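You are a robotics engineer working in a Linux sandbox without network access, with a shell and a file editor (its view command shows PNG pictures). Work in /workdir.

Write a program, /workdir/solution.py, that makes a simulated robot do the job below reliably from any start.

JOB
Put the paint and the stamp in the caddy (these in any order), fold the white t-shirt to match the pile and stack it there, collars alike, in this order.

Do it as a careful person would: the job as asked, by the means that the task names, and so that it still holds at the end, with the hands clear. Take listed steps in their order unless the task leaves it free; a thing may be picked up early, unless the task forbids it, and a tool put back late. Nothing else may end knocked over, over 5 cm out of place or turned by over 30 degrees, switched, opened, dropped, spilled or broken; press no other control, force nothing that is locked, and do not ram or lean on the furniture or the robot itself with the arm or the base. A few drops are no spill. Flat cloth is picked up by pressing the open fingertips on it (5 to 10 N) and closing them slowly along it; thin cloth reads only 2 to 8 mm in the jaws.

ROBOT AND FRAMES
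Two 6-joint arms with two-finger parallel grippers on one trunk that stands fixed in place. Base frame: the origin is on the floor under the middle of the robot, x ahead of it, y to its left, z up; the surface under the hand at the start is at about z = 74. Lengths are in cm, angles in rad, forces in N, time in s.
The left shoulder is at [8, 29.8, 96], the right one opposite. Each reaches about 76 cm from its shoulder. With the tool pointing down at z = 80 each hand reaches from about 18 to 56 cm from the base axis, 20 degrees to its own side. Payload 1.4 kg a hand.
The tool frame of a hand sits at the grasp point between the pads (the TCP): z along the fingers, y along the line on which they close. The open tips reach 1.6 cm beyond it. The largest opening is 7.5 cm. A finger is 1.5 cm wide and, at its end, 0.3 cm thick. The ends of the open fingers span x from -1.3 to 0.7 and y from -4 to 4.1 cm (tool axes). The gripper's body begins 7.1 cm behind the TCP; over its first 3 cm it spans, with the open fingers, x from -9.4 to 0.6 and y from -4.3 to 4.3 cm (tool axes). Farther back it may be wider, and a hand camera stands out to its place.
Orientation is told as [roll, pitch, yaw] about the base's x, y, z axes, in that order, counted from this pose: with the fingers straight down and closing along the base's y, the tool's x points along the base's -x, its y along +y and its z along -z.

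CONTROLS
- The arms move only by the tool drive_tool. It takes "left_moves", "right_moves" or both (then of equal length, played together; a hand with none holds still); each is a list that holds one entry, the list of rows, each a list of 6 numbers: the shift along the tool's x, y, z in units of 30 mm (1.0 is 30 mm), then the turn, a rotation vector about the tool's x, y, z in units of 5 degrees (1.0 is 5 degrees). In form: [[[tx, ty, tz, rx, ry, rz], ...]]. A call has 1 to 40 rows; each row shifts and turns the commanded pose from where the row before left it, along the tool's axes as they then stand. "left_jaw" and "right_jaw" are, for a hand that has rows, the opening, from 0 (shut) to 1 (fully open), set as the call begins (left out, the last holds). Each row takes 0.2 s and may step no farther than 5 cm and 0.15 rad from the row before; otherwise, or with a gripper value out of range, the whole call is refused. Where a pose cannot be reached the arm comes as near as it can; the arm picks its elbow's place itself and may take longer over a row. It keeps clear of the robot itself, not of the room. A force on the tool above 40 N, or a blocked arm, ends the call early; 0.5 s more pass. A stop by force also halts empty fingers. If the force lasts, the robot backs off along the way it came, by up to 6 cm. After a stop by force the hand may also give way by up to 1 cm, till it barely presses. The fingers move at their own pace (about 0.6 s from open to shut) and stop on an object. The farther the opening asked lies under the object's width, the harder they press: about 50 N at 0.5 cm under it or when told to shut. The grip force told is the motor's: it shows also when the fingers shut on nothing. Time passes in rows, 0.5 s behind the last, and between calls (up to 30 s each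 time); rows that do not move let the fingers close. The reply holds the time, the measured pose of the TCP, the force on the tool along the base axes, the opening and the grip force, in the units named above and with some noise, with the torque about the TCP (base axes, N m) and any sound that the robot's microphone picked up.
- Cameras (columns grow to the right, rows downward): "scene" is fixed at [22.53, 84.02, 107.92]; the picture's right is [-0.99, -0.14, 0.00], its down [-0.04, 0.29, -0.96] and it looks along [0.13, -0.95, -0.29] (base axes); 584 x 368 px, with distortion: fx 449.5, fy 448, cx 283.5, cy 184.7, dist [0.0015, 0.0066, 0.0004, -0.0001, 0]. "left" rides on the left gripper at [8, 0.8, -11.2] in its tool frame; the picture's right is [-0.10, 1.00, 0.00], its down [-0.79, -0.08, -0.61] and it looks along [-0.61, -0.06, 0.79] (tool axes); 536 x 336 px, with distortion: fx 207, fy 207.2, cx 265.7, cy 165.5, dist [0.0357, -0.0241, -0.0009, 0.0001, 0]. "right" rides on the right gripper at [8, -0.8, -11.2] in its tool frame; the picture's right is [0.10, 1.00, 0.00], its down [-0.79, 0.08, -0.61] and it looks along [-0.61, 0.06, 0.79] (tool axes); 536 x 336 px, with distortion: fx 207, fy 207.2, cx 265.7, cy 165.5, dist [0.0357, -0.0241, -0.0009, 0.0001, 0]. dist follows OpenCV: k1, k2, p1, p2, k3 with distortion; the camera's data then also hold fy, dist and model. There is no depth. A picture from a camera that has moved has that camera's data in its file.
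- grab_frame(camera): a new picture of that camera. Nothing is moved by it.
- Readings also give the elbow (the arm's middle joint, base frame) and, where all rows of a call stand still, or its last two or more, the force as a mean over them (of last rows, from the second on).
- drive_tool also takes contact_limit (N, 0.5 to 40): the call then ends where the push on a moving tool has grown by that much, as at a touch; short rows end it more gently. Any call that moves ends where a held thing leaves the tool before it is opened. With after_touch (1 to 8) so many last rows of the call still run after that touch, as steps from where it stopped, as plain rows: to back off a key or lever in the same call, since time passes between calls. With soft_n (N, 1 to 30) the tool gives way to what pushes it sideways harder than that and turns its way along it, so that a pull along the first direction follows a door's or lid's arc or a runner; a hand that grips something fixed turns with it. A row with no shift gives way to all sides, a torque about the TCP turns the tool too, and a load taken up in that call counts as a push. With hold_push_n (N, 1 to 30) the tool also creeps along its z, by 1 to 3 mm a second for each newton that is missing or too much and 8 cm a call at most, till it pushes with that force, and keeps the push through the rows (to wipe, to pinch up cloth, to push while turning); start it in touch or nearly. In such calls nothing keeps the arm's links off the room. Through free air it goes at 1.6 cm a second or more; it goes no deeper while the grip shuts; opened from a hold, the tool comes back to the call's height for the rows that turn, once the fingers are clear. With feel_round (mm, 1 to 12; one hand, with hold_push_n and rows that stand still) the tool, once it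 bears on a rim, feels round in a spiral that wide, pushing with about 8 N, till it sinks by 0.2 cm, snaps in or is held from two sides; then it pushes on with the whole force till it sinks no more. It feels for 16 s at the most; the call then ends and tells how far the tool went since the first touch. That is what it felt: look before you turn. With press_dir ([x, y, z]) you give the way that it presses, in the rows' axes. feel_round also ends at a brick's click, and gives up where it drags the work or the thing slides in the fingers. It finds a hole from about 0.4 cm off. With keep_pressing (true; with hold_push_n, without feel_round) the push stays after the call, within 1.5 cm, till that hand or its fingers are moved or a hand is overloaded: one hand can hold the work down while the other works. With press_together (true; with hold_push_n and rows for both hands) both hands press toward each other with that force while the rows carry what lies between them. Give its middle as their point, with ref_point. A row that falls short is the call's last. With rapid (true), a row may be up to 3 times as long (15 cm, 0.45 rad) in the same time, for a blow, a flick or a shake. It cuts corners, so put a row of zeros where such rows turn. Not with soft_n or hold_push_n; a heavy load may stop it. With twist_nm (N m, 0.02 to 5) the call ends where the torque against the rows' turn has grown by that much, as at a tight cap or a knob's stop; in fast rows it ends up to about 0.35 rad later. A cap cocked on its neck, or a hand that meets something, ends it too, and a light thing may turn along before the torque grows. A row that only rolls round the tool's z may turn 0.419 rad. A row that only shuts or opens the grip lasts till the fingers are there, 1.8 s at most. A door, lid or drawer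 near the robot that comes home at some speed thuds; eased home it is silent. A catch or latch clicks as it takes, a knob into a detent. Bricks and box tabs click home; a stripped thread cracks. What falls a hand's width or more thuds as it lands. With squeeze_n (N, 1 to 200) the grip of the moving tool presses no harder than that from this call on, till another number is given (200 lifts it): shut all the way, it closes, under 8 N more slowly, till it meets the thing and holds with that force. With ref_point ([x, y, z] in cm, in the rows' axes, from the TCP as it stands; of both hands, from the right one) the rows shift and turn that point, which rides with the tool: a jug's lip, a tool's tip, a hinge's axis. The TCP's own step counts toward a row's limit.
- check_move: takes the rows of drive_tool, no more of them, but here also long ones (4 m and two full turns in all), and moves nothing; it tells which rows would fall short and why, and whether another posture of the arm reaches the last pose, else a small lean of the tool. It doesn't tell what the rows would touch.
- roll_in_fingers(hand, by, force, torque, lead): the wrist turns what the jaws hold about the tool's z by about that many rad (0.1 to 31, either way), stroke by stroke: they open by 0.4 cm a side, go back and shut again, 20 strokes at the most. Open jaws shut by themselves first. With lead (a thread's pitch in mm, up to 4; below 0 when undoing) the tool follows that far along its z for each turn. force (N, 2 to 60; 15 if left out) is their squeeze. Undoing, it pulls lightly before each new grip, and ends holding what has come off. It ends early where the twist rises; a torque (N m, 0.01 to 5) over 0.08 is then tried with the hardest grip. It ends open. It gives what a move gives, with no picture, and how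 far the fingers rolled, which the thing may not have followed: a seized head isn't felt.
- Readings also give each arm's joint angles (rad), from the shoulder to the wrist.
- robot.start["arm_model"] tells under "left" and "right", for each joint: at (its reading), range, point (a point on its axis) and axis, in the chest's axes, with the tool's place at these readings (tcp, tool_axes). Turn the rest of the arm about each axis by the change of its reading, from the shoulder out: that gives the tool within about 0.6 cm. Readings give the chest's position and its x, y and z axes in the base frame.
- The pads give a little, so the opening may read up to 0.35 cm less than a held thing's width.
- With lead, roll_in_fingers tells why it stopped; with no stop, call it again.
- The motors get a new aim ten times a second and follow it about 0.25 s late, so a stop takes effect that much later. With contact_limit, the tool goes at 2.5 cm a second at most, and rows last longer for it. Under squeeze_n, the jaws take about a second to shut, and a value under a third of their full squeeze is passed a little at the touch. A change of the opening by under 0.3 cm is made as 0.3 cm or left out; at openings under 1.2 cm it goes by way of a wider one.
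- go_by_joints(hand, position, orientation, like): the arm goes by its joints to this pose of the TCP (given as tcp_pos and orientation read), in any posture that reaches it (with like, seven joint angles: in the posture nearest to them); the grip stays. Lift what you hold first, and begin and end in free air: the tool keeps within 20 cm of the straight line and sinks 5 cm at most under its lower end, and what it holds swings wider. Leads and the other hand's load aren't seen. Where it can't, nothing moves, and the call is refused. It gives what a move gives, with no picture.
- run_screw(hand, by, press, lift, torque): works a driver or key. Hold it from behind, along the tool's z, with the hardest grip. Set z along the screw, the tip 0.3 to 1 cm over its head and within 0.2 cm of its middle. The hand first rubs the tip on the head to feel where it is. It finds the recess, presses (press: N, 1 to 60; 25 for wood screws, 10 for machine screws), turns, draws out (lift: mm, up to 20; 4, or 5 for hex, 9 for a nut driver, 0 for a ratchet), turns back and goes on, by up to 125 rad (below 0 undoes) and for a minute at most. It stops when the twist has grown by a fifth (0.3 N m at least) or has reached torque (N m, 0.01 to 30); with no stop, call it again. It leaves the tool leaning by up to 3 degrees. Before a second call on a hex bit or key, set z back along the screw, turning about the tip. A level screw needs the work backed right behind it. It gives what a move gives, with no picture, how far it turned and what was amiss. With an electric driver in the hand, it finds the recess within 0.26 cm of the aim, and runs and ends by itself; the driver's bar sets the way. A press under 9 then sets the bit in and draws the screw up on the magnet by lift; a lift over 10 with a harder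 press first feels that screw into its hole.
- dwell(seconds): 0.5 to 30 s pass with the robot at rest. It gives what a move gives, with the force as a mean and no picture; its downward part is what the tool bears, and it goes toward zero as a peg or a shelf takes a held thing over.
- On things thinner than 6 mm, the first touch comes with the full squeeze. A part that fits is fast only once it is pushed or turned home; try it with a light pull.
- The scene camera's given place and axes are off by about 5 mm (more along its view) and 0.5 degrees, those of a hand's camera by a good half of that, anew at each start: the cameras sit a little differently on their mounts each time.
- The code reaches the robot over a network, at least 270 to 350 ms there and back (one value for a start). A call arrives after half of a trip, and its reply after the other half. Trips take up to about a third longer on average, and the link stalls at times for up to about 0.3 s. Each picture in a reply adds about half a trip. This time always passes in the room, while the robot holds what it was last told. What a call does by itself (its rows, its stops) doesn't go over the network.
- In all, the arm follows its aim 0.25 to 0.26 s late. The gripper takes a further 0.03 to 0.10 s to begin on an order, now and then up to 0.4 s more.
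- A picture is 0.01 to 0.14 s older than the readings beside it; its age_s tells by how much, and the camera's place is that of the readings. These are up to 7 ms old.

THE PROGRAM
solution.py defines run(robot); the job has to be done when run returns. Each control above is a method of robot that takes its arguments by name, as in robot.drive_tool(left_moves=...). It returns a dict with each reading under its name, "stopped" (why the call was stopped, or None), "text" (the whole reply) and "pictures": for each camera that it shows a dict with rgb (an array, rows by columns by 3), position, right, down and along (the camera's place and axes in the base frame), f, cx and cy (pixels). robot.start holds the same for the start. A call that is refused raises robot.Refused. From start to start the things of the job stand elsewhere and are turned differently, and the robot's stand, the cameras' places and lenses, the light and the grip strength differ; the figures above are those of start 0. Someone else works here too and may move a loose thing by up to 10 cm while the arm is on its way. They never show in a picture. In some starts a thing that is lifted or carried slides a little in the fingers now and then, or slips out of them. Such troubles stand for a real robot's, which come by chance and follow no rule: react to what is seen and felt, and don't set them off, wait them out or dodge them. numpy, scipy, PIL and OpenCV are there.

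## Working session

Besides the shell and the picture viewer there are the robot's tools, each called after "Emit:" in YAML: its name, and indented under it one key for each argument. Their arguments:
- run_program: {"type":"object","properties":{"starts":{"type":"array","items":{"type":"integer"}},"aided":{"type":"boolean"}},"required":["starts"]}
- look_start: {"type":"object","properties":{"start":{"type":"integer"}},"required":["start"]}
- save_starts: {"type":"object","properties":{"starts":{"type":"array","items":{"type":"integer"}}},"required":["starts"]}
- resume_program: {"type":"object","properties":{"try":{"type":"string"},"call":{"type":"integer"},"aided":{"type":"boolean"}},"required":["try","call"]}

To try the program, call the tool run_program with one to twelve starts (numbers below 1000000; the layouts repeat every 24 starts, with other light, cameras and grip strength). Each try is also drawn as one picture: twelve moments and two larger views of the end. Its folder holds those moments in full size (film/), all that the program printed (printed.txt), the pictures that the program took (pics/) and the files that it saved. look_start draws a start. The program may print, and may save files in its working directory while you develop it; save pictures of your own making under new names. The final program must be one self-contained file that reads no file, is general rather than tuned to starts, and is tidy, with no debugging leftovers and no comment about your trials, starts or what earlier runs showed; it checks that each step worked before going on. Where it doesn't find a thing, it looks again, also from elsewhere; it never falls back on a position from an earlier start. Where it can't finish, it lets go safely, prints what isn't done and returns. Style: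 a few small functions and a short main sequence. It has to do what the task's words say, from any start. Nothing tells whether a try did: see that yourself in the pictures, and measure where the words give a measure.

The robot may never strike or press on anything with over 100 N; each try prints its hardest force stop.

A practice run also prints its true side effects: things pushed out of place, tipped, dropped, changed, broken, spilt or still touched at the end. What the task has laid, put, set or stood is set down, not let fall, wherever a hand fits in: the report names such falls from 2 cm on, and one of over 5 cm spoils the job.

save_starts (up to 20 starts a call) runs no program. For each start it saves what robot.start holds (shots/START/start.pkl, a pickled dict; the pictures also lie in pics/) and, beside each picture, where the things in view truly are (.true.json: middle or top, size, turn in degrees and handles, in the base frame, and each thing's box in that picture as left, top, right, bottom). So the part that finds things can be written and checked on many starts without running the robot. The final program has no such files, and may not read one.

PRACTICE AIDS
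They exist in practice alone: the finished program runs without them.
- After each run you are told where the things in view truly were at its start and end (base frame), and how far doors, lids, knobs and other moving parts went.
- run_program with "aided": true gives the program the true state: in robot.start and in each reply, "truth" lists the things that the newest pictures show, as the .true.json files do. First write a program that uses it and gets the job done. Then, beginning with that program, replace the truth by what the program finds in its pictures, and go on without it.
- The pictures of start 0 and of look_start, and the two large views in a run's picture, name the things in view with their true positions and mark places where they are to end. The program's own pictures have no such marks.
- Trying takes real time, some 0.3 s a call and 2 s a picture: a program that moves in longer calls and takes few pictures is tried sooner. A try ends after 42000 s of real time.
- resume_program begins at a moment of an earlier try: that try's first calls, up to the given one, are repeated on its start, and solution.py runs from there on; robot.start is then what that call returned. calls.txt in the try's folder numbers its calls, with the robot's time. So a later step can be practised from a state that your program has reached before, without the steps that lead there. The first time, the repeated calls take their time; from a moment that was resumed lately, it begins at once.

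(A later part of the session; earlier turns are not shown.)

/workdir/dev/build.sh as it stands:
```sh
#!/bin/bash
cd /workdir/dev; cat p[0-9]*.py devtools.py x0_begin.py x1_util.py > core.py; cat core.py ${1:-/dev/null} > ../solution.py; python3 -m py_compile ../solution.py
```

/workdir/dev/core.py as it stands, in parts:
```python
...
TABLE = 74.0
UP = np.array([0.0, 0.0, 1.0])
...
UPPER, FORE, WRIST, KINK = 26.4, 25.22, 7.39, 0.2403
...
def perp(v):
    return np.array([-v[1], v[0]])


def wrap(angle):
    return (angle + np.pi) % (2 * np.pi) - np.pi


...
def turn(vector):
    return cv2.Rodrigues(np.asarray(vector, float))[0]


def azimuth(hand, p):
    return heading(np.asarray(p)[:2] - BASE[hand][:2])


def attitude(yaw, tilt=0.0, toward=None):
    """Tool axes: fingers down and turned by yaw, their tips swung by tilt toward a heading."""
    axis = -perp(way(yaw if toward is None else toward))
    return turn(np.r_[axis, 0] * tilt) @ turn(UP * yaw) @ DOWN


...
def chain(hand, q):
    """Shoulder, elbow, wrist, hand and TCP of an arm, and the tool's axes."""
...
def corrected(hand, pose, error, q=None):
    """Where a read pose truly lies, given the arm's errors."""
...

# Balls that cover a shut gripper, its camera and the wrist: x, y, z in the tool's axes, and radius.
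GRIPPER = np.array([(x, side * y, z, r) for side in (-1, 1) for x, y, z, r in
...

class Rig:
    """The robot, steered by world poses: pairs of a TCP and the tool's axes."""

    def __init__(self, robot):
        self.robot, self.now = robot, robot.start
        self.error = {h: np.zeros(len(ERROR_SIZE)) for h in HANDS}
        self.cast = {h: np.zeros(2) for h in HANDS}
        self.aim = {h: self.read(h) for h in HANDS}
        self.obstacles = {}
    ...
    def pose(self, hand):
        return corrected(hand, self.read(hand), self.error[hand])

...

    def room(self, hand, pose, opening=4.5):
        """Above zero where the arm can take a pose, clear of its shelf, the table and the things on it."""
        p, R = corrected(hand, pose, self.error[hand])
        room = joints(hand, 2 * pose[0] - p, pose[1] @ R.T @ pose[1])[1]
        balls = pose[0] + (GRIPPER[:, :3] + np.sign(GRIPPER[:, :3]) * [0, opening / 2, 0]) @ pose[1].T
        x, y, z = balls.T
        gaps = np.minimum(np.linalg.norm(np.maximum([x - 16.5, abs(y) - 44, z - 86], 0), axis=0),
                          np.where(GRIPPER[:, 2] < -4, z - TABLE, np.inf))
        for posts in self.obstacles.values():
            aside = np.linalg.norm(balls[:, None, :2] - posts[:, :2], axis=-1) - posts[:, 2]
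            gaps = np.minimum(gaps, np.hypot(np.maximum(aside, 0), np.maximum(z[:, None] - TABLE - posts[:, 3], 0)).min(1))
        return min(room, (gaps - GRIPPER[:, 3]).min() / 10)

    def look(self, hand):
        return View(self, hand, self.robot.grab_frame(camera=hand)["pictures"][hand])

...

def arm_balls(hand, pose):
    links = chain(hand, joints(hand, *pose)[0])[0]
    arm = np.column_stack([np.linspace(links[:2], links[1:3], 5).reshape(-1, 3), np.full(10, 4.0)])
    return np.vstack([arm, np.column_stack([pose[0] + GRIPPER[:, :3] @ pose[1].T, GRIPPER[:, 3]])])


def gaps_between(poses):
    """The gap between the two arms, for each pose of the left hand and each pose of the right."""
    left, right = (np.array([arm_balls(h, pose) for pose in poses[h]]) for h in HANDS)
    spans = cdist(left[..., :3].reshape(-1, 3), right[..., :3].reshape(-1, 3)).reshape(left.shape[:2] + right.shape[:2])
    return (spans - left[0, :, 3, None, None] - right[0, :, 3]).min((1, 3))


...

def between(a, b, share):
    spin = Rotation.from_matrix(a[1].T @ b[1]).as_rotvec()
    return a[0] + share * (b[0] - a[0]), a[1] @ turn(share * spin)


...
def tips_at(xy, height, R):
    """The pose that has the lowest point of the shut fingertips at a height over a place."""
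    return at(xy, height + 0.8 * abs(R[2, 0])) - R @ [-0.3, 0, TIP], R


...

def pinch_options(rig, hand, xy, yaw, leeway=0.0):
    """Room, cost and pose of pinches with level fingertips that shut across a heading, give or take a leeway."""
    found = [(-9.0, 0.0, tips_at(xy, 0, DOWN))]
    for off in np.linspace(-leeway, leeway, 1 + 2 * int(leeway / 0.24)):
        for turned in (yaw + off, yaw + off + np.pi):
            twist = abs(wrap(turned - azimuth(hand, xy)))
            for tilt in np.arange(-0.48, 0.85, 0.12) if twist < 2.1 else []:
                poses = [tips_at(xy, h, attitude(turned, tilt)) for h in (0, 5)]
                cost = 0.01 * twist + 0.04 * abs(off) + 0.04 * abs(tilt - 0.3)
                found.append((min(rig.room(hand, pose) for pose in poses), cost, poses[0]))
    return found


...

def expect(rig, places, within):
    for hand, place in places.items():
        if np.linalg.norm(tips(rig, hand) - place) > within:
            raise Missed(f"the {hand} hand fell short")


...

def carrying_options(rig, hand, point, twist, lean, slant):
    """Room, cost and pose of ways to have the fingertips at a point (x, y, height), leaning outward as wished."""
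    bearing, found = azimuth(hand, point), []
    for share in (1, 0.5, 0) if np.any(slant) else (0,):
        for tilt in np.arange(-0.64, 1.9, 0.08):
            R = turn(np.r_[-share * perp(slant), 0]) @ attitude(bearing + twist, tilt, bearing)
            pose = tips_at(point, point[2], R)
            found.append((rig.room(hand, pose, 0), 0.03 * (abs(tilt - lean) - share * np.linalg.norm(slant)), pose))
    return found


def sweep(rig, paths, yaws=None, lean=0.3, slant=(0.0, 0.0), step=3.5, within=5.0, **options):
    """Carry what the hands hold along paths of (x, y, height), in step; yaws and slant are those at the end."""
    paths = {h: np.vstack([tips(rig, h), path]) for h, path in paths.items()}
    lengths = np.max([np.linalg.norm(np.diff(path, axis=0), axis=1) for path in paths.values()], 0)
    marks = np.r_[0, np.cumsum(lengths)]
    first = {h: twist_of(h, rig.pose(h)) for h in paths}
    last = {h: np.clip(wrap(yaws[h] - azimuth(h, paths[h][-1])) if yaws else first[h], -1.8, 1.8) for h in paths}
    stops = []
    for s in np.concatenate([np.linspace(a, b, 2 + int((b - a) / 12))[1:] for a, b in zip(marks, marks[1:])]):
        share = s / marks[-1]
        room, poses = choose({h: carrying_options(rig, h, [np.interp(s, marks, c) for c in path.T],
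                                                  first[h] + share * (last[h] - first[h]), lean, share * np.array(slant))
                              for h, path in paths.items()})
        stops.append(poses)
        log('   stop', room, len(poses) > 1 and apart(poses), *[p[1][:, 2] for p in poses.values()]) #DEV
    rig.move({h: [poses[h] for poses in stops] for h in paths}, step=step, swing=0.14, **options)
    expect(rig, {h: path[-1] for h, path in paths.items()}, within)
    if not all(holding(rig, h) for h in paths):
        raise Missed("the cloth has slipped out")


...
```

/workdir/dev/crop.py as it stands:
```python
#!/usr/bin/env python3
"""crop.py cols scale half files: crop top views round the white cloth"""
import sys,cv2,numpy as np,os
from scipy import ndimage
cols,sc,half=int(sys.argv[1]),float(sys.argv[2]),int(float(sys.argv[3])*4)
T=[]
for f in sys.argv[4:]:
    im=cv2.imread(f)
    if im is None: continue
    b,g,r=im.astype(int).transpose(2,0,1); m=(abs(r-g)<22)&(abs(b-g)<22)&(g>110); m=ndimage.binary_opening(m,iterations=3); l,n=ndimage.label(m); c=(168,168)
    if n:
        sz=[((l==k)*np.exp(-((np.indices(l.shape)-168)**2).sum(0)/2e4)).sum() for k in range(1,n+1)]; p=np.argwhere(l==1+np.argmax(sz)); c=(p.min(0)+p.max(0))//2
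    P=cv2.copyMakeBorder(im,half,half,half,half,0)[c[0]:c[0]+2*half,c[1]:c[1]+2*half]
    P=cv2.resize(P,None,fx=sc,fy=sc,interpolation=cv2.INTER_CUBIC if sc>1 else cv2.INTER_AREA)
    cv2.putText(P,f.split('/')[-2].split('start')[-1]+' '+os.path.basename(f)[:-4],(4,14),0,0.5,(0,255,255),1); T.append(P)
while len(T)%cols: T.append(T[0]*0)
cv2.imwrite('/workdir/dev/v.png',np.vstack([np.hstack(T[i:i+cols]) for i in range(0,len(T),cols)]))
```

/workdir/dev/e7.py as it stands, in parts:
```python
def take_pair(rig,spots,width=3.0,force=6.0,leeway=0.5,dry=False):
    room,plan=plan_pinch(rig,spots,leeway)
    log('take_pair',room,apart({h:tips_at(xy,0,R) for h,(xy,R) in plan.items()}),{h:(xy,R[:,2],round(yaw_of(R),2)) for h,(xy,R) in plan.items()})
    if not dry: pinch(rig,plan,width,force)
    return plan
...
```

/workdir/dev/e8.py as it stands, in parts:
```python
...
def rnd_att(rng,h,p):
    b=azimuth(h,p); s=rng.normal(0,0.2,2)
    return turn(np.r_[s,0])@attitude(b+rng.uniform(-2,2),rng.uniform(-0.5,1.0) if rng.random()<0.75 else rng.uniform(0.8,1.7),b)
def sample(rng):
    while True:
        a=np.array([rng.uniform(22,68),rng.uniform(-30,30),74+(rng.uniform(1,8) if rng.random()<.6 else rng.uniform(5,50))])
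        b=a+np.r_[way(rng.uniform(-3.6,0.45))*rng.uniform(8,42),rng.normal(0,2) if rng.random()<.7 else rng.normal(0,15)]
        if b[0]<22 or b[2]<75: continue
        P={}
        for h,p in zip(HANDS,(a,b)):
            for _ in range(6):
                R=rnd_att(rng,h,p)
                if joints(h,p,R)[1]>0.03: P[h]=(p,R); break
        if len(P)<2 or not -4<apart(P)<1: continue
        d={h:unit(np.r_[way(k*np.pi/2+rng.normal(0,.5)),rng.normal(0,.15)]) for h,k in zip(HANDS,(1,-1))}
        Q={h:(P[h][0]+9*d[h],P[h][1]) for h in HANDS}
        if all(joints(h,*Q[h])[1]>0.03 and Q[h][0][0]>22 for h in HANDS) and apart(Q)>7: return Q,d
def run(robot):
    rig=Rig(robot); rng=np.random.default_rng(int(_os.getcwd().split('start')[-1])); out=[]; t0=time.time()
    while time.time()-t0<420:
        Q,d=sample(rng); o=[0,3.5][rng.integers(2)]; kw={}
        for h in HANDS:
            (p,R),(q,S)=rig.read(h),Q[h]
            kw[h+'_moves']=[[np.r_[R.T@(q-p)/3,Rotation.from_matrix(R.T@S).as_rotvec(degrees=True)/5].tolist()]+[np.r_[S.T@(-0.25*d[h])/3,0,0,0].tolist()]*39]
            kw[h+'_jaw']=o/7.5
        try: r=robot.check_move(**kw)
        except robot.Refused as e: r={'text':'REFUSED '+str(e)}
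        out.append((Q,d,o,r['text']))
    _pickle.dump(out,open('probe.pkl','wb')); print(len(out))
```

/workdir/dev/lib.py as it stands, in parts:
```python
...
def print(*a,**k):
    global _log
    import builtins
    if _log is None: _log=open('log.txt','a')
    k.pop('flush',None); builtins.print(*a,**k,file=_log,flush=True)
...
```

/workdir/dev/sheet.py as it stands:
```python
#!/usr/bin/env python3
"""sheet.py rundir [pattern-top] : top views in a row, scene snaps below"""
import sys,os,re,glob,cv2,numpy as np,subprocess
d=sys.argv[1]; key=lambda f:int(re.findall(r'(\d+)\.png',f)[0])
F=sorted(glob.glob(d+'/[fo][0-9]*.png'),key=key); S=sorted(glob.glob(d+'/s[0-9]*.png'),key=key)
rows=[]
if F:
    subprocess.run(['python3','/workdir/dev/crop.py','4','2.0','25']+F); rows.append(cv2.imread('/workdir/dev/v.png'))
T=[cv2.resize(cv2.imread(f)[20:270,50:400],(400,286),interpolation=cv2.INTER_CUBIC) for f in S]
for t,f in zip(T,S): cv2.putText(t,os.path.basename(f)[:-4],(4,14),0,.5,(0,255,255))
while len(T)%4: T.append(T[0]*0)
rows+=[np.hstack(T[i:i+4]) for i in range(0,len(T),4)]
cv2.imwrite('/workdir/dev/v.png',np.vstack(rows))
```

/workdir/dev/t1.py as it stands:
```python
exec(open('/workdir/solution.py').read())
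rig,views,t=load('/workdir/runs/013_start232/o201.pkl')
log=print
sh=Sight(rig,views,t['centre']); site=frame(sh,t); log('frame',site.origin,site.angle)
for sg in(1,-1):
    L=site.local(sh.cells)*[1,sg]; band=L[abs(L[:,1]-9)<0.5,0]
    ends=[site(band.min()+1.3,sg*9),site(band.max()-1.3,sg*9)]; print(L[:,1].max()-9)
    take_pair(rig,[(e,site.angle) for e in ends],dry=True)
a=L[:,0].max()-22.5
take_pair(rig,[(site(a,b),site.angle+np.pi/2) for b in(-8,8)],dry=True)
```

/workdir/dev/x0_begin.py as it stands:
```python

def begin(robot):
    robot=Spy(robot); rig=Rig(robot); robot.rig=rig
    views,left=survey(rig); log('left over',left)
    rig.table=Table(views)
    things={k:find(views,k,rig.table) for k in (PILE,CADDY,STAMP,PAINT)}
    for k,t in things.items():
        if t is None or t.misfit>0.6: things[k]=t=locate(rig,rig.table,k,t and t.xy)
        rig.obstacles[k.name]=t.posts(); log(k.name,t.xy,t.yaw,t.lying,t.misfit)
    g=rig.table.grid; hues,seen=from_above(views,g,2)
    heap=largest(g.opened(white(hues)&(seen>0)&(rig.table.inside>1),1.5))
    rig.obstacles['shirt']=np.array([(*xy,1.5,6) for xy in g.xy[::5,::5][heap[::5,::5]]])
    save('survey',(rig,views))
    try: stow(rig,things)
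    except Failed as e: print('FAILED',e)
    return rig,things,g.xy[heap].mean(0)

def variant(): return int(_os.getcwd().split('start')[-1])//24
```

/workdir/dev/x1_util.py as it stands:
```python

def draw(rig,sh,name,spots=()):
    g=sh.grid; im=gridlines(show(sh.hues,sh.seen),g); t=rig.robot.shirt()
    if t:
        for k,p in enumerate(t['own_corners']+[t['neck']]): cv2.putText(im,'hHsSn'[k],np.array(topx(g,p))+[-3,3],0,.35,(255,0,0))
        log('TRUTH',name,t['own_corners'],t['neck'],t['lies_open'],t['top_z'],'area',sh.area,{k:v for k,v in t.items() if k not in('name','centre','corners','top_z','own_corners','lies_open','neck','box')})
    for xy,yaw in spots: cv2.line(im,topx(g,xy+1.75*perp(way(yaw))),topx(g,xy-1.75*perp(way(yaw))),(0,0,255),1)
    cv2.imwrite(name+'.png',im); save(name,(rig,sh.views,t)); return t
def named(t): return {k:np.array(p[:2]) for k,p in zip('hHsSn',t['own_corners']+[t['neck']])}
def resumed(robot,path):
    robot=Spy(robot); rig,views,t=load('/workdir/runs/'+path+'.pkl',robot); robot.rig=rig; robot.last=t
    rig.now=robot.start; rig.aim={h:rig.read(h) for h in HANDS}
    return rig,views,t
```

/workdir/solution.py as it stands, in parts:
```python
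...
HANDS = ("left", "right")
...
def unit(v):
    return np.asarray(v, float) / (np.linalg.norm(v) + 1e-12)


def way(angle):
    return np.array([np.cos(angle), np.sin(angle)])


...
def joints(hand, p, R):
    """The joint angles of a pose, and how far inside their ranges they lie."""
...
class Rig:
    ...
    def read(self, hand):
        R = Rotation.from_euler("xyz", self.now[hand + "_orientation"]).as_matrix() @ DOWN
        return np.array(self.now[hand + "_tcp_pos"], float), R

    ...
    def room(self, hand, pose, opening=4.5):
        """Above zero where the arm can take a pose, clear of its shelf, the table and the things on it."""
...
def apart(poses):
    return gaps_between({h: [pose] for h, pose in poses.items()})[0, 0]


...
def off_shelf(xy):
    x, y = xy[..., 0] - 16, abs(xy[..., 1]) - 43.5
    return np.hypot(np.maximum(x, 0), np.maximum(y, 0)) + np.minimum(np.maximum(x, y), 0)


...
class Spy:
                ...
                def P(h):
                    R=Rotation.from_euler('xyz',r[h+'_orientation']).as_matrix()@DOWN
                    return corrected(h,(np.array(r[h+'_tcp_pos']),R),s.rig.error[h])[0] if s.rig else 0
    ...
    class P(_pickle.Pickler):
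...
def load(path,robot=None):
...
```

```bash
cd /workdir/dev; python3 - <<'E'
s=open('e8.py').read()
s=s.replace("not -4<apart(P)<1","not -6<apart(P)<-2")
s=s.replace("Q={h:(P[h][0]+9*d[h],P[h][1]) for h in HANDS}","d[HANDS[rng.integers(2)]]*=0\n        Q={h:(P[h][0]+17*d[h],P[h][1]) for h in HANDS}")
s=s.replace("-0.25*d[h]","-0.5*d[h]")
s=s.replace("def run(robot):","""def sample_body(rng,rig):
    while True:
        h=HANDS[rng.integers(2)]; k=1 if h=='left' else -1
        p=np.array([rng.uniform(0,30),k*rng.uniform(-25,62),74+rng.uniform(1,16)])
        if off_shelf(p[:2])<2 and p[2]<88: continue
        R=rnd_att(rng,h,p)
        if joints(h,p,R)[1]<0.03 or not -0.6<rig.room(h,(p,R))<0.0: continue
        d=unit(np.r_[way(k*rng.uniform(-.5,.5)+(k*1.2 if abs(p[1])>44 else 0)),rng.uniform(0,.8)])
        if joints(h,p+15*d,R)[1]>0.03 and rig.room(h,(p+15*d,R))>0.1: return {h:(p+15*d,R)},{h:d}
def run(robot):""")
s=s.replace("Q,d=sample(rng); o","Q,d=sample(rng) if rng.random()<.7 else sample_body(rng,rig); o").replace("        for h in HANDS:\n            (p,R),(q,S)","        for h in Q:\n            (p,R),(q,S)")
open('e8.py','w').write(s)
E
./build.sh e8.py; python3 - <<'E'
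exec(open('/workdir/solution.py').read())
rng=np.random.default_rng(0); t=time.time()
rig=load('/workdir/runs/013_start280/o181.pkl')[0]; rig.obstacles={}
for i in range(30): sample(rng); sample_body(rng,rig)
print((time.time()-t)/30)
E
```

```text
0.013140734036763508
```

Emit:
run_program:
  starts: [40,64,88,112,136,160]
  aided: true

```text
start 40: the program ran to its end; ended at 194 s after 515 calls; force stops 0; side effects: none; picture: runs/020_start40/film.png
truly, at the start (base frame, cm): paint middle [31.9, 19.3, 78.7], turned -107.0 degrees; caddy top [38.0, 33.5, 74.4], turned -90.0 degrees; stamp middle [30.8, 11.3, 77.1], turned -14.0 degrees; white t-shirt middle [39.5, -12.1, 76.2], its own corners (two of the hem, then the upper outer ends) [[34.9, -15.1, 74.3], [39.8, -11.4, 74.2], [43.7, -17.7, 74.1], [33.4, -1.4, 74.1]], the middle of its top edge [43.5, -7.9, 74.2], 22% lying open; caddy middle [38.0, 33.5, 75.7], turned -90.0 degrees
truly, at the end (base frame, cm): paint middle [31.9, 19.3, 78.7], turned -107.0 degrees; caddy top [38.0, 33.5, 74.4], turned -90.0 degrees; stamp middle [30.8, 11.3, 77.1], turned -14.0 degrees; white t-shirt middle [39.5, -12.1, 76.2], its own corners (two of the hem, then the upper outer ends) [[34.9, -15.1, 74.3], [39.8, -11.4, 74.2], [43.7, -17.7, 74.1], [33.4, -1.4, 74.1]], the middle of its top edge [43.5, -7.9, 74.2], 22% lying open; caddy middle [38.0, 33.5, 75.7], turned -90.0 degrees
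515

start 64: the program ran to its end; ended at 159 s after 542 calls; force stops 0; side effects: none; picture: runs/020_start64/film.png
truly, at the start (base frame, cm): paint middle [31.9, 19.3, 78.7], turned -107.0 degrees; caddy top [38.0, 33.5, 74.4], turned -90.0 degrees; stamp middle [30.8, 11.3, 77.1], turned -14.0 degrees; white t-shirt middle [39.5, -12.1, 76.2], its own corners (two of the hem, then the upper outer ends) [[34.9, -15.2, 74.3], [39.8, -11.4, 74.2], [43.7, -17.7, 74.1], [33.4, -1.4, 74.1]], the middle of its top edge [43.5, -7.9, 74.2], 22% lying open; caddy middle [38.0, 33.5, 75.7], turned -90.0 degrees
truly, at the end (base frame, cm): paint middle [31.9, 19.3, 78.7], turned -107.0 degrees; caddy top [38.0, 33.5, 74.4], turned -90.0 degrees; stamp middle [30.8, 11.3, 77.1], turned -14.0 degrees; white t-shirt middle [39.5, -12.1, 76.2], its own corners (two of the hem, then the upper outer ends) [[34.9, -15.2, 74.3], [39.8, -11.4, 74.2], [43.7, -17.7, 74.1], [33.4, -1.4, 74.1]], the middle of its top edge [43.5, -7.9, 74.2], 22% lying open; caddy middle [38.0, 33.5, 75.7], turned -90.0 degrees
542

start 88: the program ran to its end; ended at 190 s after 533 calls; force stops 0; side effects: none; picture: runs/020_start88/film.png
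truly, at the start (base frame, cm): paint middle [31.9, 19.3, 78.7], turned -107.0 degrees; caddy top [38.0, 33.5, 74.4], turned -90.0 degrees; stamp middle [30.8, 11.3, 77.1], turned -14.0 degrees; white t-shirt middle [39.5, -12.1, 76.2], its own corners (two of the hem, then the upper outer ends) [[34.9, -15.2, 74.3], [39.8, -11.4, 74.2], [43.7, -17.7, 74.1], [33.4, -1.4, 74.1]], the middle of its top edge [43.5, -7.9, 74.2], 22% lying open; caddy middle [38.0, 33.5, 75.7], turned -90.0 degrees
truly, at the end (base frame, cm): paint middle [31.9, 19.3, 78.7], turned -107.0 degrees; caddy top [38.0, 33.5, 74.4], turned -90.0 degrees; stamp middle [30.8, 11.3, 77.1], turned -14.0 degrees; white t-shirt middle [39.5, -12.1, 76.2], its own corners (two of the hem, then the upper outer ends) [[34.9, -15.2, 74.3], [39.8, -11.4, 74.2], [43.7, -17.7, 74.1], [33.4, -1.4, 74.1]], the middle of its top edge [43.5, -7.9, 74.2], 22% lying open; caddy middle [38.0, 33.5, 75.7], turned -90.0 degrees
533

start 112: the program ran to its end; ended at 198 s after 569 calls; force stops 0; side effects: none; picture: runs/020_start112/film.png
truly, at the start (base frame, cm): paint middle [31.9, 19.3, 78.7], turned -107.0 degrees; caddy top [38.0, 33.5, 74.4], turned -90.0 degrees; stamp middle [30.8, 11.3, 77.1], turned -14.0 degrees; white t-shirt middle [39.5, -12.1, 76.2], its own corners (two of the hem, then the upper outer ends) [[34.9, -15.1, 74.3], [39.8, -11.4, 74.2], [43.7, -17.7, 74.1], [33.4, -1.4, 74.1]], the middle of its top edge [43.5, -7.9, 74.2], 22% lying open; caddy middle [38.0, 33.5, 75.7], turned -90.0 degrees
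truly, at the end (base frame, cm): paint middle [31.9, 19.3, 78.7], turned -107.0 degrees; caddy top [38.0, 33.5, 74.4], turned -90.0 degrees; stamp middle [30.8, 11.3, 77.1], turned -14.0 degrees; white t-shirt middle [39.5, -12.1, 76.2], its own corners (two of the hem, then the upper outer ends) [[34.9, -15.1, 74.3], [39.8, -11.4, 74.2], [43.7, -17.7, 74.1], [33.4, -1.4, 74.1]], the middle of its top edge [43.5, -7.9, 74.2], 22% lying open; caddy middle [38.0, 33.5, 75.7], turned -90.0 degrees
569

start 136: the program ran to its end; ended at 185 s after 559 calls; force stops 0; side effects: none; picture: runs/020_start136/film.png
truly, at the start (base frame, cm): paint middle [31.9, 19.3, 78.7], turned -107.0 degrees; caddy top [38.0, 33.5, 74.4], turned -90.0 degrees; stamp middle [30.8, 11.3, 77.1], turned -14.0 degrees; white t-shirt middle [39.5, -12.1, 76.2], its own corners (two of the hem, then the upper outer ends) [[34.9, -15.2, 74.3], [39.8, -11.4, 74.2], [43.7, -17.7, 74.1], [33.4, -1.4, 74.1]], the middle of its top edge [43.5, -7.9, 74.2], 22% lying open; caddy middle [38.0, 33.5, 75.7], turned -90.0 degrees
truly, at the end (base frame, cm): paint middle [31.9, 19.3, 78.7], turned -107.0 degrees; caddy top [38.0, 33.5, 74.4], turned -90.0 degrees; stamp middle [30.8, 11.3, 77.1], turned -14.0 degrees; white t-shirt middle [39.5, -12.1, 76.2], its own corners (two of the hem, then the upper outer ends) [[34.9, -15.2, 74.3], [39.8, -11.4, 74.2], [43.7, -17.7, 74.1], [33.4, -1.4, 74.1]], the middle of its top edge [43.5, -7.9, 74.2], 22% lying open; caddy middle [38.0, 33.5, 75.7], turned -90.0 degrees
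559

start 160: the program ran to its end; ended at 202 s after 487 calls; force stops 0; side effects: none; picture: runs/020_start160/film.png
truly, at the start (base frame, cm): paint middle [31.9, 19.3, 78.7], turned -107.0 degrees; caddy top [38.0, 33.5, 74.4], turned -90.0 degrees; stamp middle [30.8, 11.3, 77.1], turned -14.0 degrees; white t-shirt middle [39.5, -12.1, 76.2], its own corners (two of the hem, then the upper outer ends) [[34.9, -15.2, 74.3], [39.8, -11.4, 74.2], [43.7, -17.7, 74.1], [33.4, -1.4, 74.1]], the middle of its top edge [43.5, -7.9, 74.2], 22% lying open; caddy middle [38.0, 33.5, 75.7], turned -90.0 degrees
truly, at the end (base frame, cm): paint middle [31.9, 19.3, 78.7], turned -107.0 degrees; caddy top [38.0, 33.5, 74.4], turned -90.0 degrees; stamp middle [30.8, 11.3, 77.1], turned -14.0 degrees; white t-shirt middle [39.5, -12.1, 76.2], its own corners (two of the hem, then the upper outer ends) [[34.9, -15.2, 74.3], [39.8, -11.4, 74.2], [43.7, -17.7, 74.1], [33.4, -1.4, 74.1]], the middle of its top edge [43.5, -7.9, 74.2], 22% lying open; caddy middle [38.0, 33.5, 75.7], turned -90.0 degrees
487
```

```bash
cd /workdir/dev; cat > t2.py <<'E'
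from core import *
import pickle,re,glob,collections
D=sum((pickle.load(open(f,'rb')) for f in glob.glob('../runs/020_start*/probe.pkl')),[])
c=collections.Counter(); S=[]; B=[]
for Q,d,o,t in D:
    m=re.findall(r'(left|right) hand would fall short: row ([\d, ]+) \(row (\d+): ([^;]*); short by ([\d.]+) cm and ([\d.]+)',t)
    at_=lambda k:{h:(Q[h][0]-0.5*(k-1)*d[h],Q[h][1]) for h in Q}
    if not m: c['free',len(Q)]+=1; (S if len(Q)==2 else B).append((at_(40),o,0)); continue
    first=min(m,key=lambda x:int(x[2])); k=int(first[2])
    c[(len(Q),k==1,first[3][:28])]+=1
    if k>1 and 'other arm' in first[3] and len(Q)==2: S.append((at_(k-1),o,1))
    if k>1 and 'body' in first[3] and len(Q)==1: B.append((at_(k-1),o,1))
print(c)
g=np.array([apart(P) for P,o,y in S]); y=np.array([s[2] for s in S])
print(np.percentile(g[y==1],[1,5,25,50,75,95,99]),np.percentile(g[y==0],[1,5,25,50,75,95,99]))
pickle.dump((S,B),open('coll2.pkl','wb'))
E
python3 t2.py
```

```text
Counter({(2, False, 'the arm would meet the other'): 1492, ('free', 2): 585, (1, False, 'the arm would meet the robot'): 565, (1, True, 'the arm would meet the other'): 300, (2, True, 'the arm would meet the robot'): 87, (1, False, 'the arm would meet the other'): 33, (1, True, 'the arm would meet the robot'): 32, ('free', 1): 22, (2, True, 'joint 4 at its end (1 is at '): 20, (2, True, 'the arm would meet the other'): 19, (2, False, 'the arm is stretched'): 18, (2, False, 'the arm would meet the robot'): 13, (1, True, 'joint 6 at its end (1 is at '): 6, (2, False, "the arm can't take that pose"): 5, (1, True, 'joint 4 at its end (1 is at '): 3, (2, False, 'joint 4 at its end (1 is at '): 2, (1, True, 'joint 4, 6 at its end (1 is '): 1, (2, True, 'joint 6 at its end (1 is at '): 1, (1, False, 'joint 4 at its end (1 is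 at '): 1})
[-5.72 -4.61 -2.7  -0.97  1.13  4.03  5.98] [-7.09 -5.85 -4.6  -3.92 -3.13 -1.85 -0.91]
```

```bash
cd /workdir/dev; cat > t3.py <<'E'
from core import *
import pickle,sys
S,B=pickle.load(open('coll2.pkl','rb'))
def frames(h,pose):
    q=joints(h,*pose)[0]; links,R=chain(h,q); Z=turn(UP*q[0]); pitch=np.pi-q[3]-q[1]-q[2]-KINK
    F=[Z@turn([0,a,0]) for a in (q[1],q[1]+q[2],np.pi-pitch)]+[R@turn([0,0,q[5]]),R]
    return np.array([links[0],links[1],links[2],links[3],pose[0]]),np.array(F)
# link, a, b, r, n, finger side
C=[(0,(0,0,3),(0,0,26),4,5,0),(1,(-1,0,0),(-4,0,5),4,2,0),(1,(-4,0,6),(0,0,24),3.5,6,0),(2,(0,-2,0),(0,2,0),3.5,2,0),(2,(-3,0,1),(-3,0,7),3.3,2,0),(2,(3,0,3),(3,0,7),3.,2,0),
(3,(-3,0,0),(4.4,0,0),3.3,3,0),(4,(-4.4,0,-21),(-4.4,0,-11),3.5,3,0),(4,(-7.5,-3,-8.5),(-7.5,3,-8.5),2.5,3,0),(4,(-1.5,-3,-8.5),(-1.5,3,-8.5),2.5,3,0),(4,(8,0,-12),(-1,0,-14),2.2,4,0),
(4,(-.4,.3,.7),(-1,1.5,-6),1.2,4,1),(4,(-2,.5,-2.5),(-7.5,1.5,-6.5),1.6,3,1)]
if len(sys.argv)>1: C=pickle.load(open('caps.pkl','rb'))
x0=np.array([[*c[1],*c[2],c[3]] for c in C],float).ravel()
rows=[(k,s,sg) for k,c in enumerate(C) for s in np.linspace(0,1,c[4]) for sg in ((1,-1) if c[5] else (0,))]
M=np.zeros((len(rows),4,len(x0))); link=np.array([C[k][0] for k,_,_ in rows]); side=np.array([r[2] for r in rows])
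for i,(k,s,sg) in enumerate(rows):
    for a in range(3): f=(sg or 1) if a==1 else 1; M[i,a,7*k+a]=(1-s)*f; M[i,a,7*k+3+a]=s*f
    M[i,3,7*k+6]=1
def pack(items):
    F=[frames(h,p) for h,p,o in items]; return np.array([f[0] for f in F])[:,link],np.array([f[1] for f in F])[:,link],np.array([o for *_,o in items])
L=pack([('left',P['left'],o) for P,o,y in S]); R_=pack([('right',P['right'],o) for P,o,y in S]); y=np.array([s[2] for s in S])
Bo=pack([(*list(P.items())[0],o) for P,o,y in B]); yb=np.array([b[2] for b in B])
def world(F,c): return F[0]+np.einsum('nkij,nkj->nki',F[1],c[None,:,:3]+F[2][:,None,None]*side[:,None]*[0,.5,0])
def ev(x):
    box=x[-3:]; c=M@x[:-3]; a,b=world(L,c),world(R_,c); n=np.arange(len(a))
    d=np.sqrt(np.maximum((a*a).sum(-1)[:,:,None]+(b*b).sum(-1)[:,None]-2*a@b.transpose(0,2,1),1e-6))-c[:,3,None]-c[:,3]
    i,j=np.unravel_index(d.reshape(len(a),-1).argmin(1),d.shape[1:]); g=d[n,i,j]; u=a[n,i]-b[n,j]; u/=np.linalg.norm(u,axis=1)[:,None]
    J=np.einsum('na,nap->np',np.c_[np.einsum('nij,ni->nj',L[1][n,i],u),-np.ones(len(n))],M[i])+np.einsum('na,nap->np',np.c_[np.einsum('nij,ni->nj',R_[1][n,j],-u),-np.ones(len(n))],M[j])
    J=np.c_[J,np.zeros((len(n),3))]
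    w=world(Bo,c); e=np.maximum(np.stack([w[...,0],abs(w[...,1]),w[...,2]],-1)-box,0); db=np.linalg.norm(e,axis=-1)-c[:,3]+99*(link==0); k=db.argmin(1); m=np.arange(len(w)); gb=db[m,k]
    v=e[m,k]/(np.linalg.norm(e[m,k],axis=1)[:,None]+1e-6); vw=v*np.c_[np.ones(len(m)),np.sign(w[m,k,1]),np.ones(len(m))]
    Jb=np.c_[np.einsum('na,nap->np',np.c_[np.einsum('nij,ni->nj',Bo[1][m,k],vw),-np.ones(len(m))],M[k]),-v]
    G=np.r_[g,gb]; act=(np.r_[y,yb]==1)|(G<0)
    return G*act,np.r_[J,Jb]*act[:,None],g,gb,(i,j,k)
x0=np.r_[x0,16,43.5,85.7]; x=x0.copy()
for sc in(1.5,0.7,0.4):
    cache={}
    def f(x): cache['v']=ev(x); return np.r_[cache['v'][0],0.15*(x-x0)]
    x=least_squares(f,x,lambda x:np.r_[ev(x)[1],0.15*np.eye(len(x))],loss='soft_l1',f_scale=sc,max_nfev=40).x
    _,_,g,gb,(i,j,k)=ev(x); print(np.percentile(g[y==1],[1,5,25,50,75,95,99]),np.percentile(g[y==0],[1,5,25]),np.percentile(gb[yb==1],[1,5,25,50,75,95,99]))
P=x[:-3].reshape(-1,7); cap=np.array([r[0] for r in rows])
for n,(c,p) in enumerate(zip(C,P)): m=((cap[i]==n)|(cap[j]==n))&(y==1); print(c[0],p.round(1),m.sum(),g[m].std().round(2) if m.any() else 0,(cap[k]==n).sum())
print(x[-3:])
pickle.dump([(c[0],tuple(p[:3]),tuple(p[3:6]),p[6],c[4],c[5]) for c,p in zip(C,P)],open('caps.pkl','wb'))
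E
time python3 t3.py
```

```text
[-0.83 -0.61 -0.25  0.02  0.3   0.81  1.26] [-0.56 -0.17  0.42] [-0.98 -0.51 -0.31 -0.16 -0.16  0.37  0.84]
[-0.82 -0.6  -0.23  0.03  0.31  0.84  1.26] [-0.49 -0.11  0.5 ] [-1.03 -0.47 -0.28 -0.14 -0.14  0.36  0.83]
[-0.8  -0.59 -0.22  0.03  0.31  0.85  1.24] [-0.49 -0.11  0.54] [-1.17 -0.47 -0.24 -0.11 -0.1   0.35  0.85]
0 [-1.1 -1.6  6.6  2.   4.3 29.2  4.6] 23 0.57 0
1 [-0.2 -2.3  0.8 -3.9 -5.   3.9  4.1] 11 0.22 0
1 [-6.6  0.6  7.2  1.3 -0.1 24.9  4. ] 97 0.4 4
2 [-0.2 -1.2  0.8 -0.3  1.2  0.8  4.1] 306 0.41 8
2 [-6.2  0.   5.1 -6.6 -0.1  7.8  3.4] 740 0.43 0
2 [ 2.2  0.   2.5  2.6 -0.2  7.4  1.1] 2 0.02 0
3 [-1.4  0.1  0.9  0.7 -0.2  1.2  2.9] 157 0.39 6
4 [ -4.5   0.  -19.3  -4.4  -0.1 -15.5   3.1] 286 0.39 3
4 [-9.7 -5.9 -6.3 -9.4  6.2 -6.3  0.2] 428 0.43 89
4 [-0.8 -6.8 -4.7 -3.5  7.  -6.4  0.1] 78 0.5 53
4 [ 10.3   0.1 -12.   -3.4  -0.1 -14.1   0.1] 129 0.44 221
4 [ 0.3  2.9  2.   1.3  4.5 -6.   0.1] 181 0.55 130
4 [-3.6  3.1 -2.1 -8.3  3.8 -4.9  0.5] 265 0.42 73
[17.08 44.63 87.56]
real	0m10.551s
user	0m16.515s
sys	0m1.720s
```

```bash
cd /workdir/dev; python3 - <<'E'
s=open('t3.py').read()
a=s.index('C=[(0'); b=s.index('if len(sys.argv)')
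s=s[:a]+'''C=[(0,(0,0,6),(0,0,27),4.6,5,0),(1,(-6.6,0,2),(1,0,25),4,6,0),(2,(-0.2,-1.2,1),(-0.2,1.2,1),4,2,0),(2,(-6.2,0,5),(-6.5,0,8),3.4,2,0),
(3,(-1.4,0,1),(2,0,1),3,2,0),(4,(-4.4,0,-20),(-4.4,0,-11),3.2,3,0),(4,(-8,-4.5,-7),(-8,4.5,-7),1.7,4,0),(4,(-1.5,-5,-6),(-1.5,5,-7),1.7,4,0),(4,(9,0,-12),(-2,0,-14),1.7,4,0),
(4,(-.4,2.5,.7),(0,4,-5),1.4,3,1),(4,(-3,3,-2),(-7.5,3.8,-5),1.6,3,1)]
OP=float(sys.argv[1])
'''+s[s.index('x0=np.array([[*c[1]'):]
s=s.replace("side[:,None]*[0,.5,0]","side[:,None]*[0,OP,0]")
s=s.replace("x=x0.copy()","x=x0.copy(); W=np.r_[np.tile([.3,.6,.3,.3,.6,.3,6],len(C)),1,1,1]").replace("0.15*(x-x0)","W*(x-x0)").replace("0.15*np.eye(len(x))","np.diag(W)").replace("loss='soft_l1',f_scale=sc","loss='soft_l1',f_scale=2*sc")
open('t3.py','w').write(s)
E
python3 t3.py 0.5 | tail -13;python3 t3.py 0 | tail -13
```

```text
[-0.87 -0.65 -0.24  0.02  0.28  0.74  1.12] [-0.57 -0.32  0.14] [-0.65 -0.5  -0.32 -0.16  0.1   0.68  1.47]
0 [-1.4 -0.8  6.9  2.2  3.1 30.6  4.7] 26 0.9 0
1 [-6.5 -2.8  1.4 -0.1  1.2 25.2  4. ] 121 0.58 4
2 [-0.  -1.3  0.6 -0.4  1.1  1.1  4. ] 258 0.42 8
2 [-6.3  0.   5.1 -6.8 -0.   7.7  3.3] 680 0.44 0
3 [-0.6 -0.1  1.3  0.7 -0.1  0.8  2.9] 193 0.38 5
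4 [ -4.4   0.1 -18.1  -4.5  -0.3 -15.9   3.2] 220 0.36 2
4 [-9.1 -5.9 -6.5 -8.9  5.9 -6.3  0.6] 472 0.4 101
4 [-1.5 -6.3 -5.7 -2.5  6.1 -6.7  0.6] 129 0.38 36
4 [  9.7  -0.1 -12.2  -3.3  -0.8 -12.9   0.5] 135 0.4 235
4 [ 0.3  3.3  2.   1.4  4.9 -5.6  0.2] 181 0.52 144
4 [-3.   3.4 -1.4 -8.5  4.  -4.9  0.4] 305 0.47 52
[16.43 43.46 87.13]
[-0.76 -0.53 -0.21  0.01  0.24  0.65  1.08] [-0.52 -0.3   0.18] [-0.65 -0.48 -0.24 -0.14  0.09  0.61  1.49]
0 [-1.6 -0.8  5.7  2.4  3.3 30.7  4.6] 26 0.87 0
1 [-6.2 -2.9  0.9  0.1  1.3 25.4  3.9] 140 0.52 6
2 [ 0.  -1.4  0.9 -0.2  0.8  1.9  4. ] 250 0.35 8
2 [-6.2  0.   5.  -6.7 -0.1  7.8  3.4] 696 0.41 0
3 [-0.8 -0.   1.3  0.7 -0.   1.2  3. ] 220 0.31 5
4 [ -4.3   0.1 -19.6  -4.6  -0.2 -15.5   3.1] 203 0.29 1
4 [-9.1 -5.7 -6.4 -8.7  5.8 -7.   0.6] 373 0.39 88
4 [-1.2 -6.2 -6.  -3.4  5.9 -6.3  0.5] 108 0.34 26
4 [  9.6  -0.1 -12.1  -2.2  -0.6 -12.8   0.5] 146 0.38 233
4 [ 0.4  4.   2.1  0.7  6.2 -5.6  0.2] 181 0.3 163
4 [-2.6  3.9 -1.  -8.6  5.5 -5.   0.5] 380 0.43 57
[16.44 43.47 86.98]
```

```bash
cd /workdir/dev; python3 - <<'E'
s=open('p3_rig.py').read()
a=s.index('# Balls that cover'); b=s.index('class Rig:')
s=s[:a]+'''# Balls (x, y, z, radius) that cover the parts of an arm, each in the axes of its part.
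LINKS = [np.linspace([0, 0, 6, 4.7], [0, 0, 28, 4.7], 5), np.linspace([-6.4, 0, 2, 4.3], [0, 0, 24, 4.1], 6),
         np.array([(0, -1.1, 1, 4), (0, 1.1, 1, 4), (-6.3, 0, 5, 3.4), (-6.7, 0, 7.8, 3.4)])]
PALM = np.array([(-4.4, 0, z, 3.1) for z in (-19.6, -15.5, -11.5)] + [(8.4, 0, -12, 1.8), (4, 0, -12.5, 1.3)]
                + [(x, y, -6.9, 1.5) for x in (-8.2, -1.6) for y in (-5.1, -1.7, 1.7, 5.1)])
FINGER = np.array([(-0.2, 0.3, 1.2, 0.9), (-1.8, 0.4, -1.2, 1.3), (-4.5, 0.8, -3.3, 1.3), (-7.8, 1.2, -5.2, 1.2),
                   (-0.4, 1.4, -4.6, 1.4)])


def arm_balls(hand, pose, opening):
    """The balls of an arm at a pose: those of its links, of its palm, and last those of its fingers."""
    q = joints(hand, *pose)[0]
    finger = FINGER + [0, opening / 2, 0, 0]
    frames = [turn(UP * q[0]) @ turn([0, angle, 0]) for angle in (q[1], q[1] + q[2], q[1:4].sum() + KINK)] + [pose[1]]
    parts = LINKS + [np.vstack([PALM, finger, finger * [1, -1, 1, 1]])]
    return np.vstack([np.column_stack([origin + balls[:, :3] @ axes.T, balls[:, 3]])
                      for origin, axes, balls in zip([*chain(hand, q)[0][:3], pose[0]], frames, parts)])


'''+s[b:]
a=s.index('    def room(self'); b=s.index('    def look(self')
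s=s[:a]+'''    def stance(self, hand, pose, opening):
        """The arm's balls at a pose, and its room: above zero where it's clear of its shelf, the table and the things."""
        p, R = corrected(hand, pose, self.error[hand])
        read = 2 * pose[0] - p, pose[1] @ R.T @ pose[1]
        room, balls = joints(hand, *read)[1], arm_balls(hand, read, opening)
        lower = balls[len(LINKS[0]):]
        gaps = np.linalg.norm(np.maximum(np.abs(lower[:, :3]) - [16.6, 43.7, 87], 0), axis=1)
        xy, height = (lower[:, :2] + pose[0][:2] - read[0][:2]), lower[:, 2] + pose[0][2] - read[0][2] - TABLE
        gaps = np.minimum(gaps, np.where((lower[:, :3] - read[0]) @ read[1][:, 2] < -4, height - 0.5, np.inf))
        for posts in self.obstacles.values():
            aside = np.maximum(cdist(xy, posts[:, :2]) - posts[:, 2], 0)
            gaps = np.minimum(gaps, np.hypot(aside, np.maximum(height[:, None] - posts[:, 3], 0)).min(1) - 0.5)
        return min(room, (gaps - lower[:, 3] - 0.5).min() / 10), balls

    def room(self, hand, pose, opening=4.5):
        return self.stance(hand, pose, opening)[0]

'''+s[b:]
a=s.index('def arm_balls(hand, pose):'); b=s.index('def between(')
s=s[:a]+'''def gaps_between(left, right):
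    """The gap between the two arms, for each set of balls of the left one and each of the right."""
    left, right = np.array(left), np.array(right)
    spans = cdist(left[..., :3].reshape(-1, 3), right[..., :3].reshape(-1, 3)).reshape(left.shape[:2] + right.shape[:2])
    return (spans - left[0, :, 3, None, None] - right[0, :, 3]).min((1, 3))


def apart(poses, opening=7.5):
    return gaps_between(*[[arm_balls(h, poses[h], opening)] for h in HANDS])[0, 0]


def choose(rig, options, opening):
    """From each hand's list of (cost, pose): the poses that are best together, and the least room they leave."""
    rooms, costs, balls, poses = [], [], [], []
    for hand in sorted(options):
        found = [(*rig.stance(hand, pose, opening), cost, pose) for cost, pose in options[hand]]
        found = sorted(found, key=lambda o: o[2] - min(o[0], 0.1))[:50]
        for column, values in zip((rooms, balls, costs, poses), zip(*found)):
            column.append(values)
    rooms, costs = list(np.meshgrid(*rooms, indexing="ij")), np.meshgrid(*costs, indexing="ij")
    if len(options) == 2:
        rooms.append((gaps_between(*balls) - 1) / 35)
    worth = np.minimum(rooms, 0.1).sum(0) + 3 * np.minimum(rooms, 0.02).sum(0) - np.sum(costs, 0)
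    best = np.unravel_index(np.argmax(worth), worth.shape)
    return {h: found[k] for h, found, k in zip(sorted(options), poses, best)}, np.min(rooms, 0)[best]


'''+s[b:]
open('p3_rig.py','w').write(s)
s=open('p7_cloth.py').read()
a=s.index('def pinch_options'); b=s.index('def expect(')
s=s[:a]+'''def pinch_options(hand, xy, yaw, leeway):
    """Cost and pose of pinches with level fingertips that shut across a heading, give or take a leeway."""
    offs = np.linspace(-leeway, leeway, 1 + 2 * int(leeway / 0.24))
    twists = [(abs(wrap(turned - azimuth(hand, xy))), off, turned) for off in offs for turned in (yaw + off, yaw + off + np.pi)]
    return [(0.01 * twist + 0.04 * abs(off) + 0.04 * abs(tilt - 0.3), tips_at(xy, 0, attitude(turned, tilt)))
            for twist, off, turned in twists if twist < 2.2 for tilt in np.arange(-0.48, 0.85, 0.12)]


def plan_pinch(rig, spots, leeway, hands=HANDS):
    """For each hand the place and tool axes of the best way to pinch at spots (place, heading), and its room."""
    plans = []
    for order in permutations(hands, len(spots)):
        poses, room = choose(rig, {h: pinch_options(h, xy, yaw, leeway) for h, (xy, yaw) in zip(order, spots)}, 4.0)
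        plans.append(({h: (xy, poses[h][1]) for h, (xy, yaw) in zip(order, spots)}, room))
    return max(plans, key=lambda plan: plan[1])


'''+s[b:]
a=s.index('def carrying_options'); b=s.index('def sweep(')
s=s[:a]+'''def carrying_options(hand, point, twist, lean, slant):
    """Cost and pose of ways to have the fingertips at a point (x, y, height), leaning outward and slanting as wished."""
    bearing = azimuth(hand, point)
    return [(0.03 * (abs(tilt - lean) - share * np.linalg.norm(slant)),
             tips_at(point, point[2], turn(np.r_[-share * perp(slant), 0]) @ attitude(bearing + twist, tilt, bearing)))
            for share in ((1, 0.5, 0) if np.any(slant) else (0,)) for tilt in np.arange(-0.6, 1.9, 0.1)]


'''+s[b:]
s=s.replace('''        room, poses = choose({h: carrying_options(rig, h, [np.interp(s, marks, c) for c in path.T],
                                                  first[h] + share * (last[h] - first[h]), lean, share * np.array(slant))
                              for h, path in paths.items()})''','''        poses, room = choose(rig, {h: carrying_options(h, [np.interp(s, marks, c) for c in path.T],
                                                       first[h] + share * (last[h] - first[h]), lean, share * np.array(slant))
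                                   for h, path in paths.items()}, 2.0)''')
open('p7_cloth.py','w').write(s)
s=open('e7.py').read()
s=s.replace("room,plan=plan_pinch","plan,room=plan_pinch")
open('e7.py','w').write(s)
E
./build.sh e7.py; time python3 t1.py; cat > t4.py <<'E'
from core import *
import pickle
S,B=pickle.load(open('coll2.pkl','rb'))
g=np.array([apart(P) for P,o,y in S]); y=np.array([s[2] for s in S])
print(np.percentile(g[y==1],[1,5,25,50,75,95,99]),np.percentile(g[y==0],[1,5,25,50,75,95,99]))
rig=load('/workdir/runs/013_start280/o181.pkl')[0]; rig.obstacles={}; rig.error={h:np.zeros(19) for h in HANDS}
r=np.array([rig.room(*list(P.items())[0],7.5) for P,o,y in B if y]); print(np.percentile(r*10,[1,5,25,50,75,95,99]))
E
python3 t4.py
```

```text
frame [63.31 -2.23] -3.1237990742312607
10.053527779383831
take_pair 0.09016317069136083 4.5966194676308 {'right': (array([ 67.41, -11.16]), array([ 0.65,  0.37, -0.67]), 0.52), 'left': (array([ 30.26, -11.82]), array([ 0.12,  0.  , -0.99]), 0.02)}
11.725765014610161
take_pair 0.10492408017109962 5.564783920446365 {'left': (array([67.16,  6.84]), array([ 0.58, -0.31, -0.75]), -0.48), 'right': (array([28.49,  6.15]), array([ 0.,  0., -1.]), -0.23)}
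take_pair 0.1150786560924965 5.4718901488087885 {'left': (array([48.17,  5.5 ]), array([ 0.01, -0.35, -0.94]), -1.55), 'right': (array([ 48.46, -10.5 ]), array([-0.01,  0.46, -0.89]), -4.69)}
[-3.08 -2.4  -1.45 -0.68 -0.05  0.58  1.46] [-3.38 -2.57 -1.72 -1.19 -0.57  0.48  1.19]
[-2.3  -2.07 -1.44 -1.13 -0.82 -0.42  0.24]
real	0m1.176s
user	0m1.239s
sys	0m0.138s
```

Emit:
resume_program:
  try: "013_start232"
  call: 201
  aided: true

```text
start 232: the program crashed; ended at 390 s after 1 calls; force stops 0; side effects: none; picture: runs/021_start232/film.png
truly, at the start (base frame, cm): paint middle [31.9, 19.3, 78.7], turned -107.0 degrees; caddy top [38.0, 33.5, 74.4], turned -90.0 degrees; stamp middle [30.8, 11.3, 77.1], turned -14.0 degrees; white t-shirt middle [39.5, -12.1, 76.2], its own corners (two of the hem, then the upper outer ends) [[34.9, -15.2, 74.3], [39.8, -11.4, 74.2], [43.7, -17.7, 74.1], [33.4, -1.4, 74.1]], the middle of its top edge [43.5, -7.9, 74.2], 22% lying open; caddy middle [38.0, 33.5, 75.7], turned -90.0 degrees
truly, at the end (base frame, cm): paint middle [41.2, 32.5, 79.1], turned -80.0 degrees; caddy top [38.0, 33.5, 74.4], turned -90.0 degrees; stamp middle [35.1, 33.8, 77.5], turned 2.0 degrees; white t-shirt middle [47.2, -2.5, 74.5], its own corners (two of the hem, then the upper outer ends) [[69.3, 10.5, 74.9], [69.6, -17.9, 75.2], [37.1, -17.8, 74.1], [39.5, 13.0, 74.1]], the middle of its top edge [27.7, -2.0, 74.2], 87% lying open; folded yellow t-shirt middle [43.8, -44.5, 75.0], turned -80.0 degrees; folded yellow t-shirt middle [42.8, -45.7, 77.1], turned -77.0 degrees
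Traceback (most recent call last):
  File "solution.py", line 1247, in run
    tuck(rig,ends,sg*site.aside,L[:,1].max()-9)
    ~~~~^^^^^^^^^^^^^^^^^^^^^^^^^^^^^^^^^^^^^^^
  File "solution.py", line 1223, in tuck
    plan=take_pair(rig,[(e,yaw) for e in ends],width)
  File "solution.py", line 1218, in take_pair
    if not dry: pinch(rig,plan,width,force)
                ~~~~~^^^^^^^^^^^^^^^^^^^^^^
  File "solution.py", line 935, in pinch
    expect(rig, {h: [*xy, height + 6] for h, (xy, R) in spots.items()}, 2.5)
    ~~~~~~^^^^^^^^^^^^^^^^^^^^^^^^^^^^^^^^^^^^^^^^^^^^^^^^^^^^^^^^^^^^^^^^^^
  File "solution.py", line 927, in expect
    raise Missed(f"the {hand} hand fell short")
<run_path>.Missed: the right hand fell short
```

```bash
cd /workdir; grep "TRUTH\|HUNG\|grip\|reach\|stopped" runs/021_start232/log.txt | cut -c1-260; rm -f dev/v.png; python3 dev/sheet.py runs/021_start232
```

```text
#1 t=389.9 w=5 tuck/take_pair/pinch/travel | l [ 29.82 -11.74  82.26] F[-2.2, 2.2, 1.1] o3.01 g0.0 | r [ 66.42 -11.15  85.37] F[7.6, 2.4, -0.3] o3.04 g0.0 right hand out of reach, approached as far as the arm can: row 16 (row 16: the arm would meet the other aTraceback (most recent call last):
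  File "/workdir/dev/sheet.py", line 13, in <module>
    cv2.imwrite('/workdir/dev/v.png',np.vstack(rows))
                                     ~~~~~~~~~^^^^^^
    return _nx.concatenate(arrs, 0, dtype=dtype, casting=casting)
           ~~~~~~~~~~~~~~~^^^^^^^^^^^^^^^^^^^^^^^^^^^^^^^^^^^^^^^
ValueError: need at least one array to concatenate
```

View /workdir/dev/v.png

```text
The path /workdir/dev/v.png does not exist. Please provide a valid path.
```

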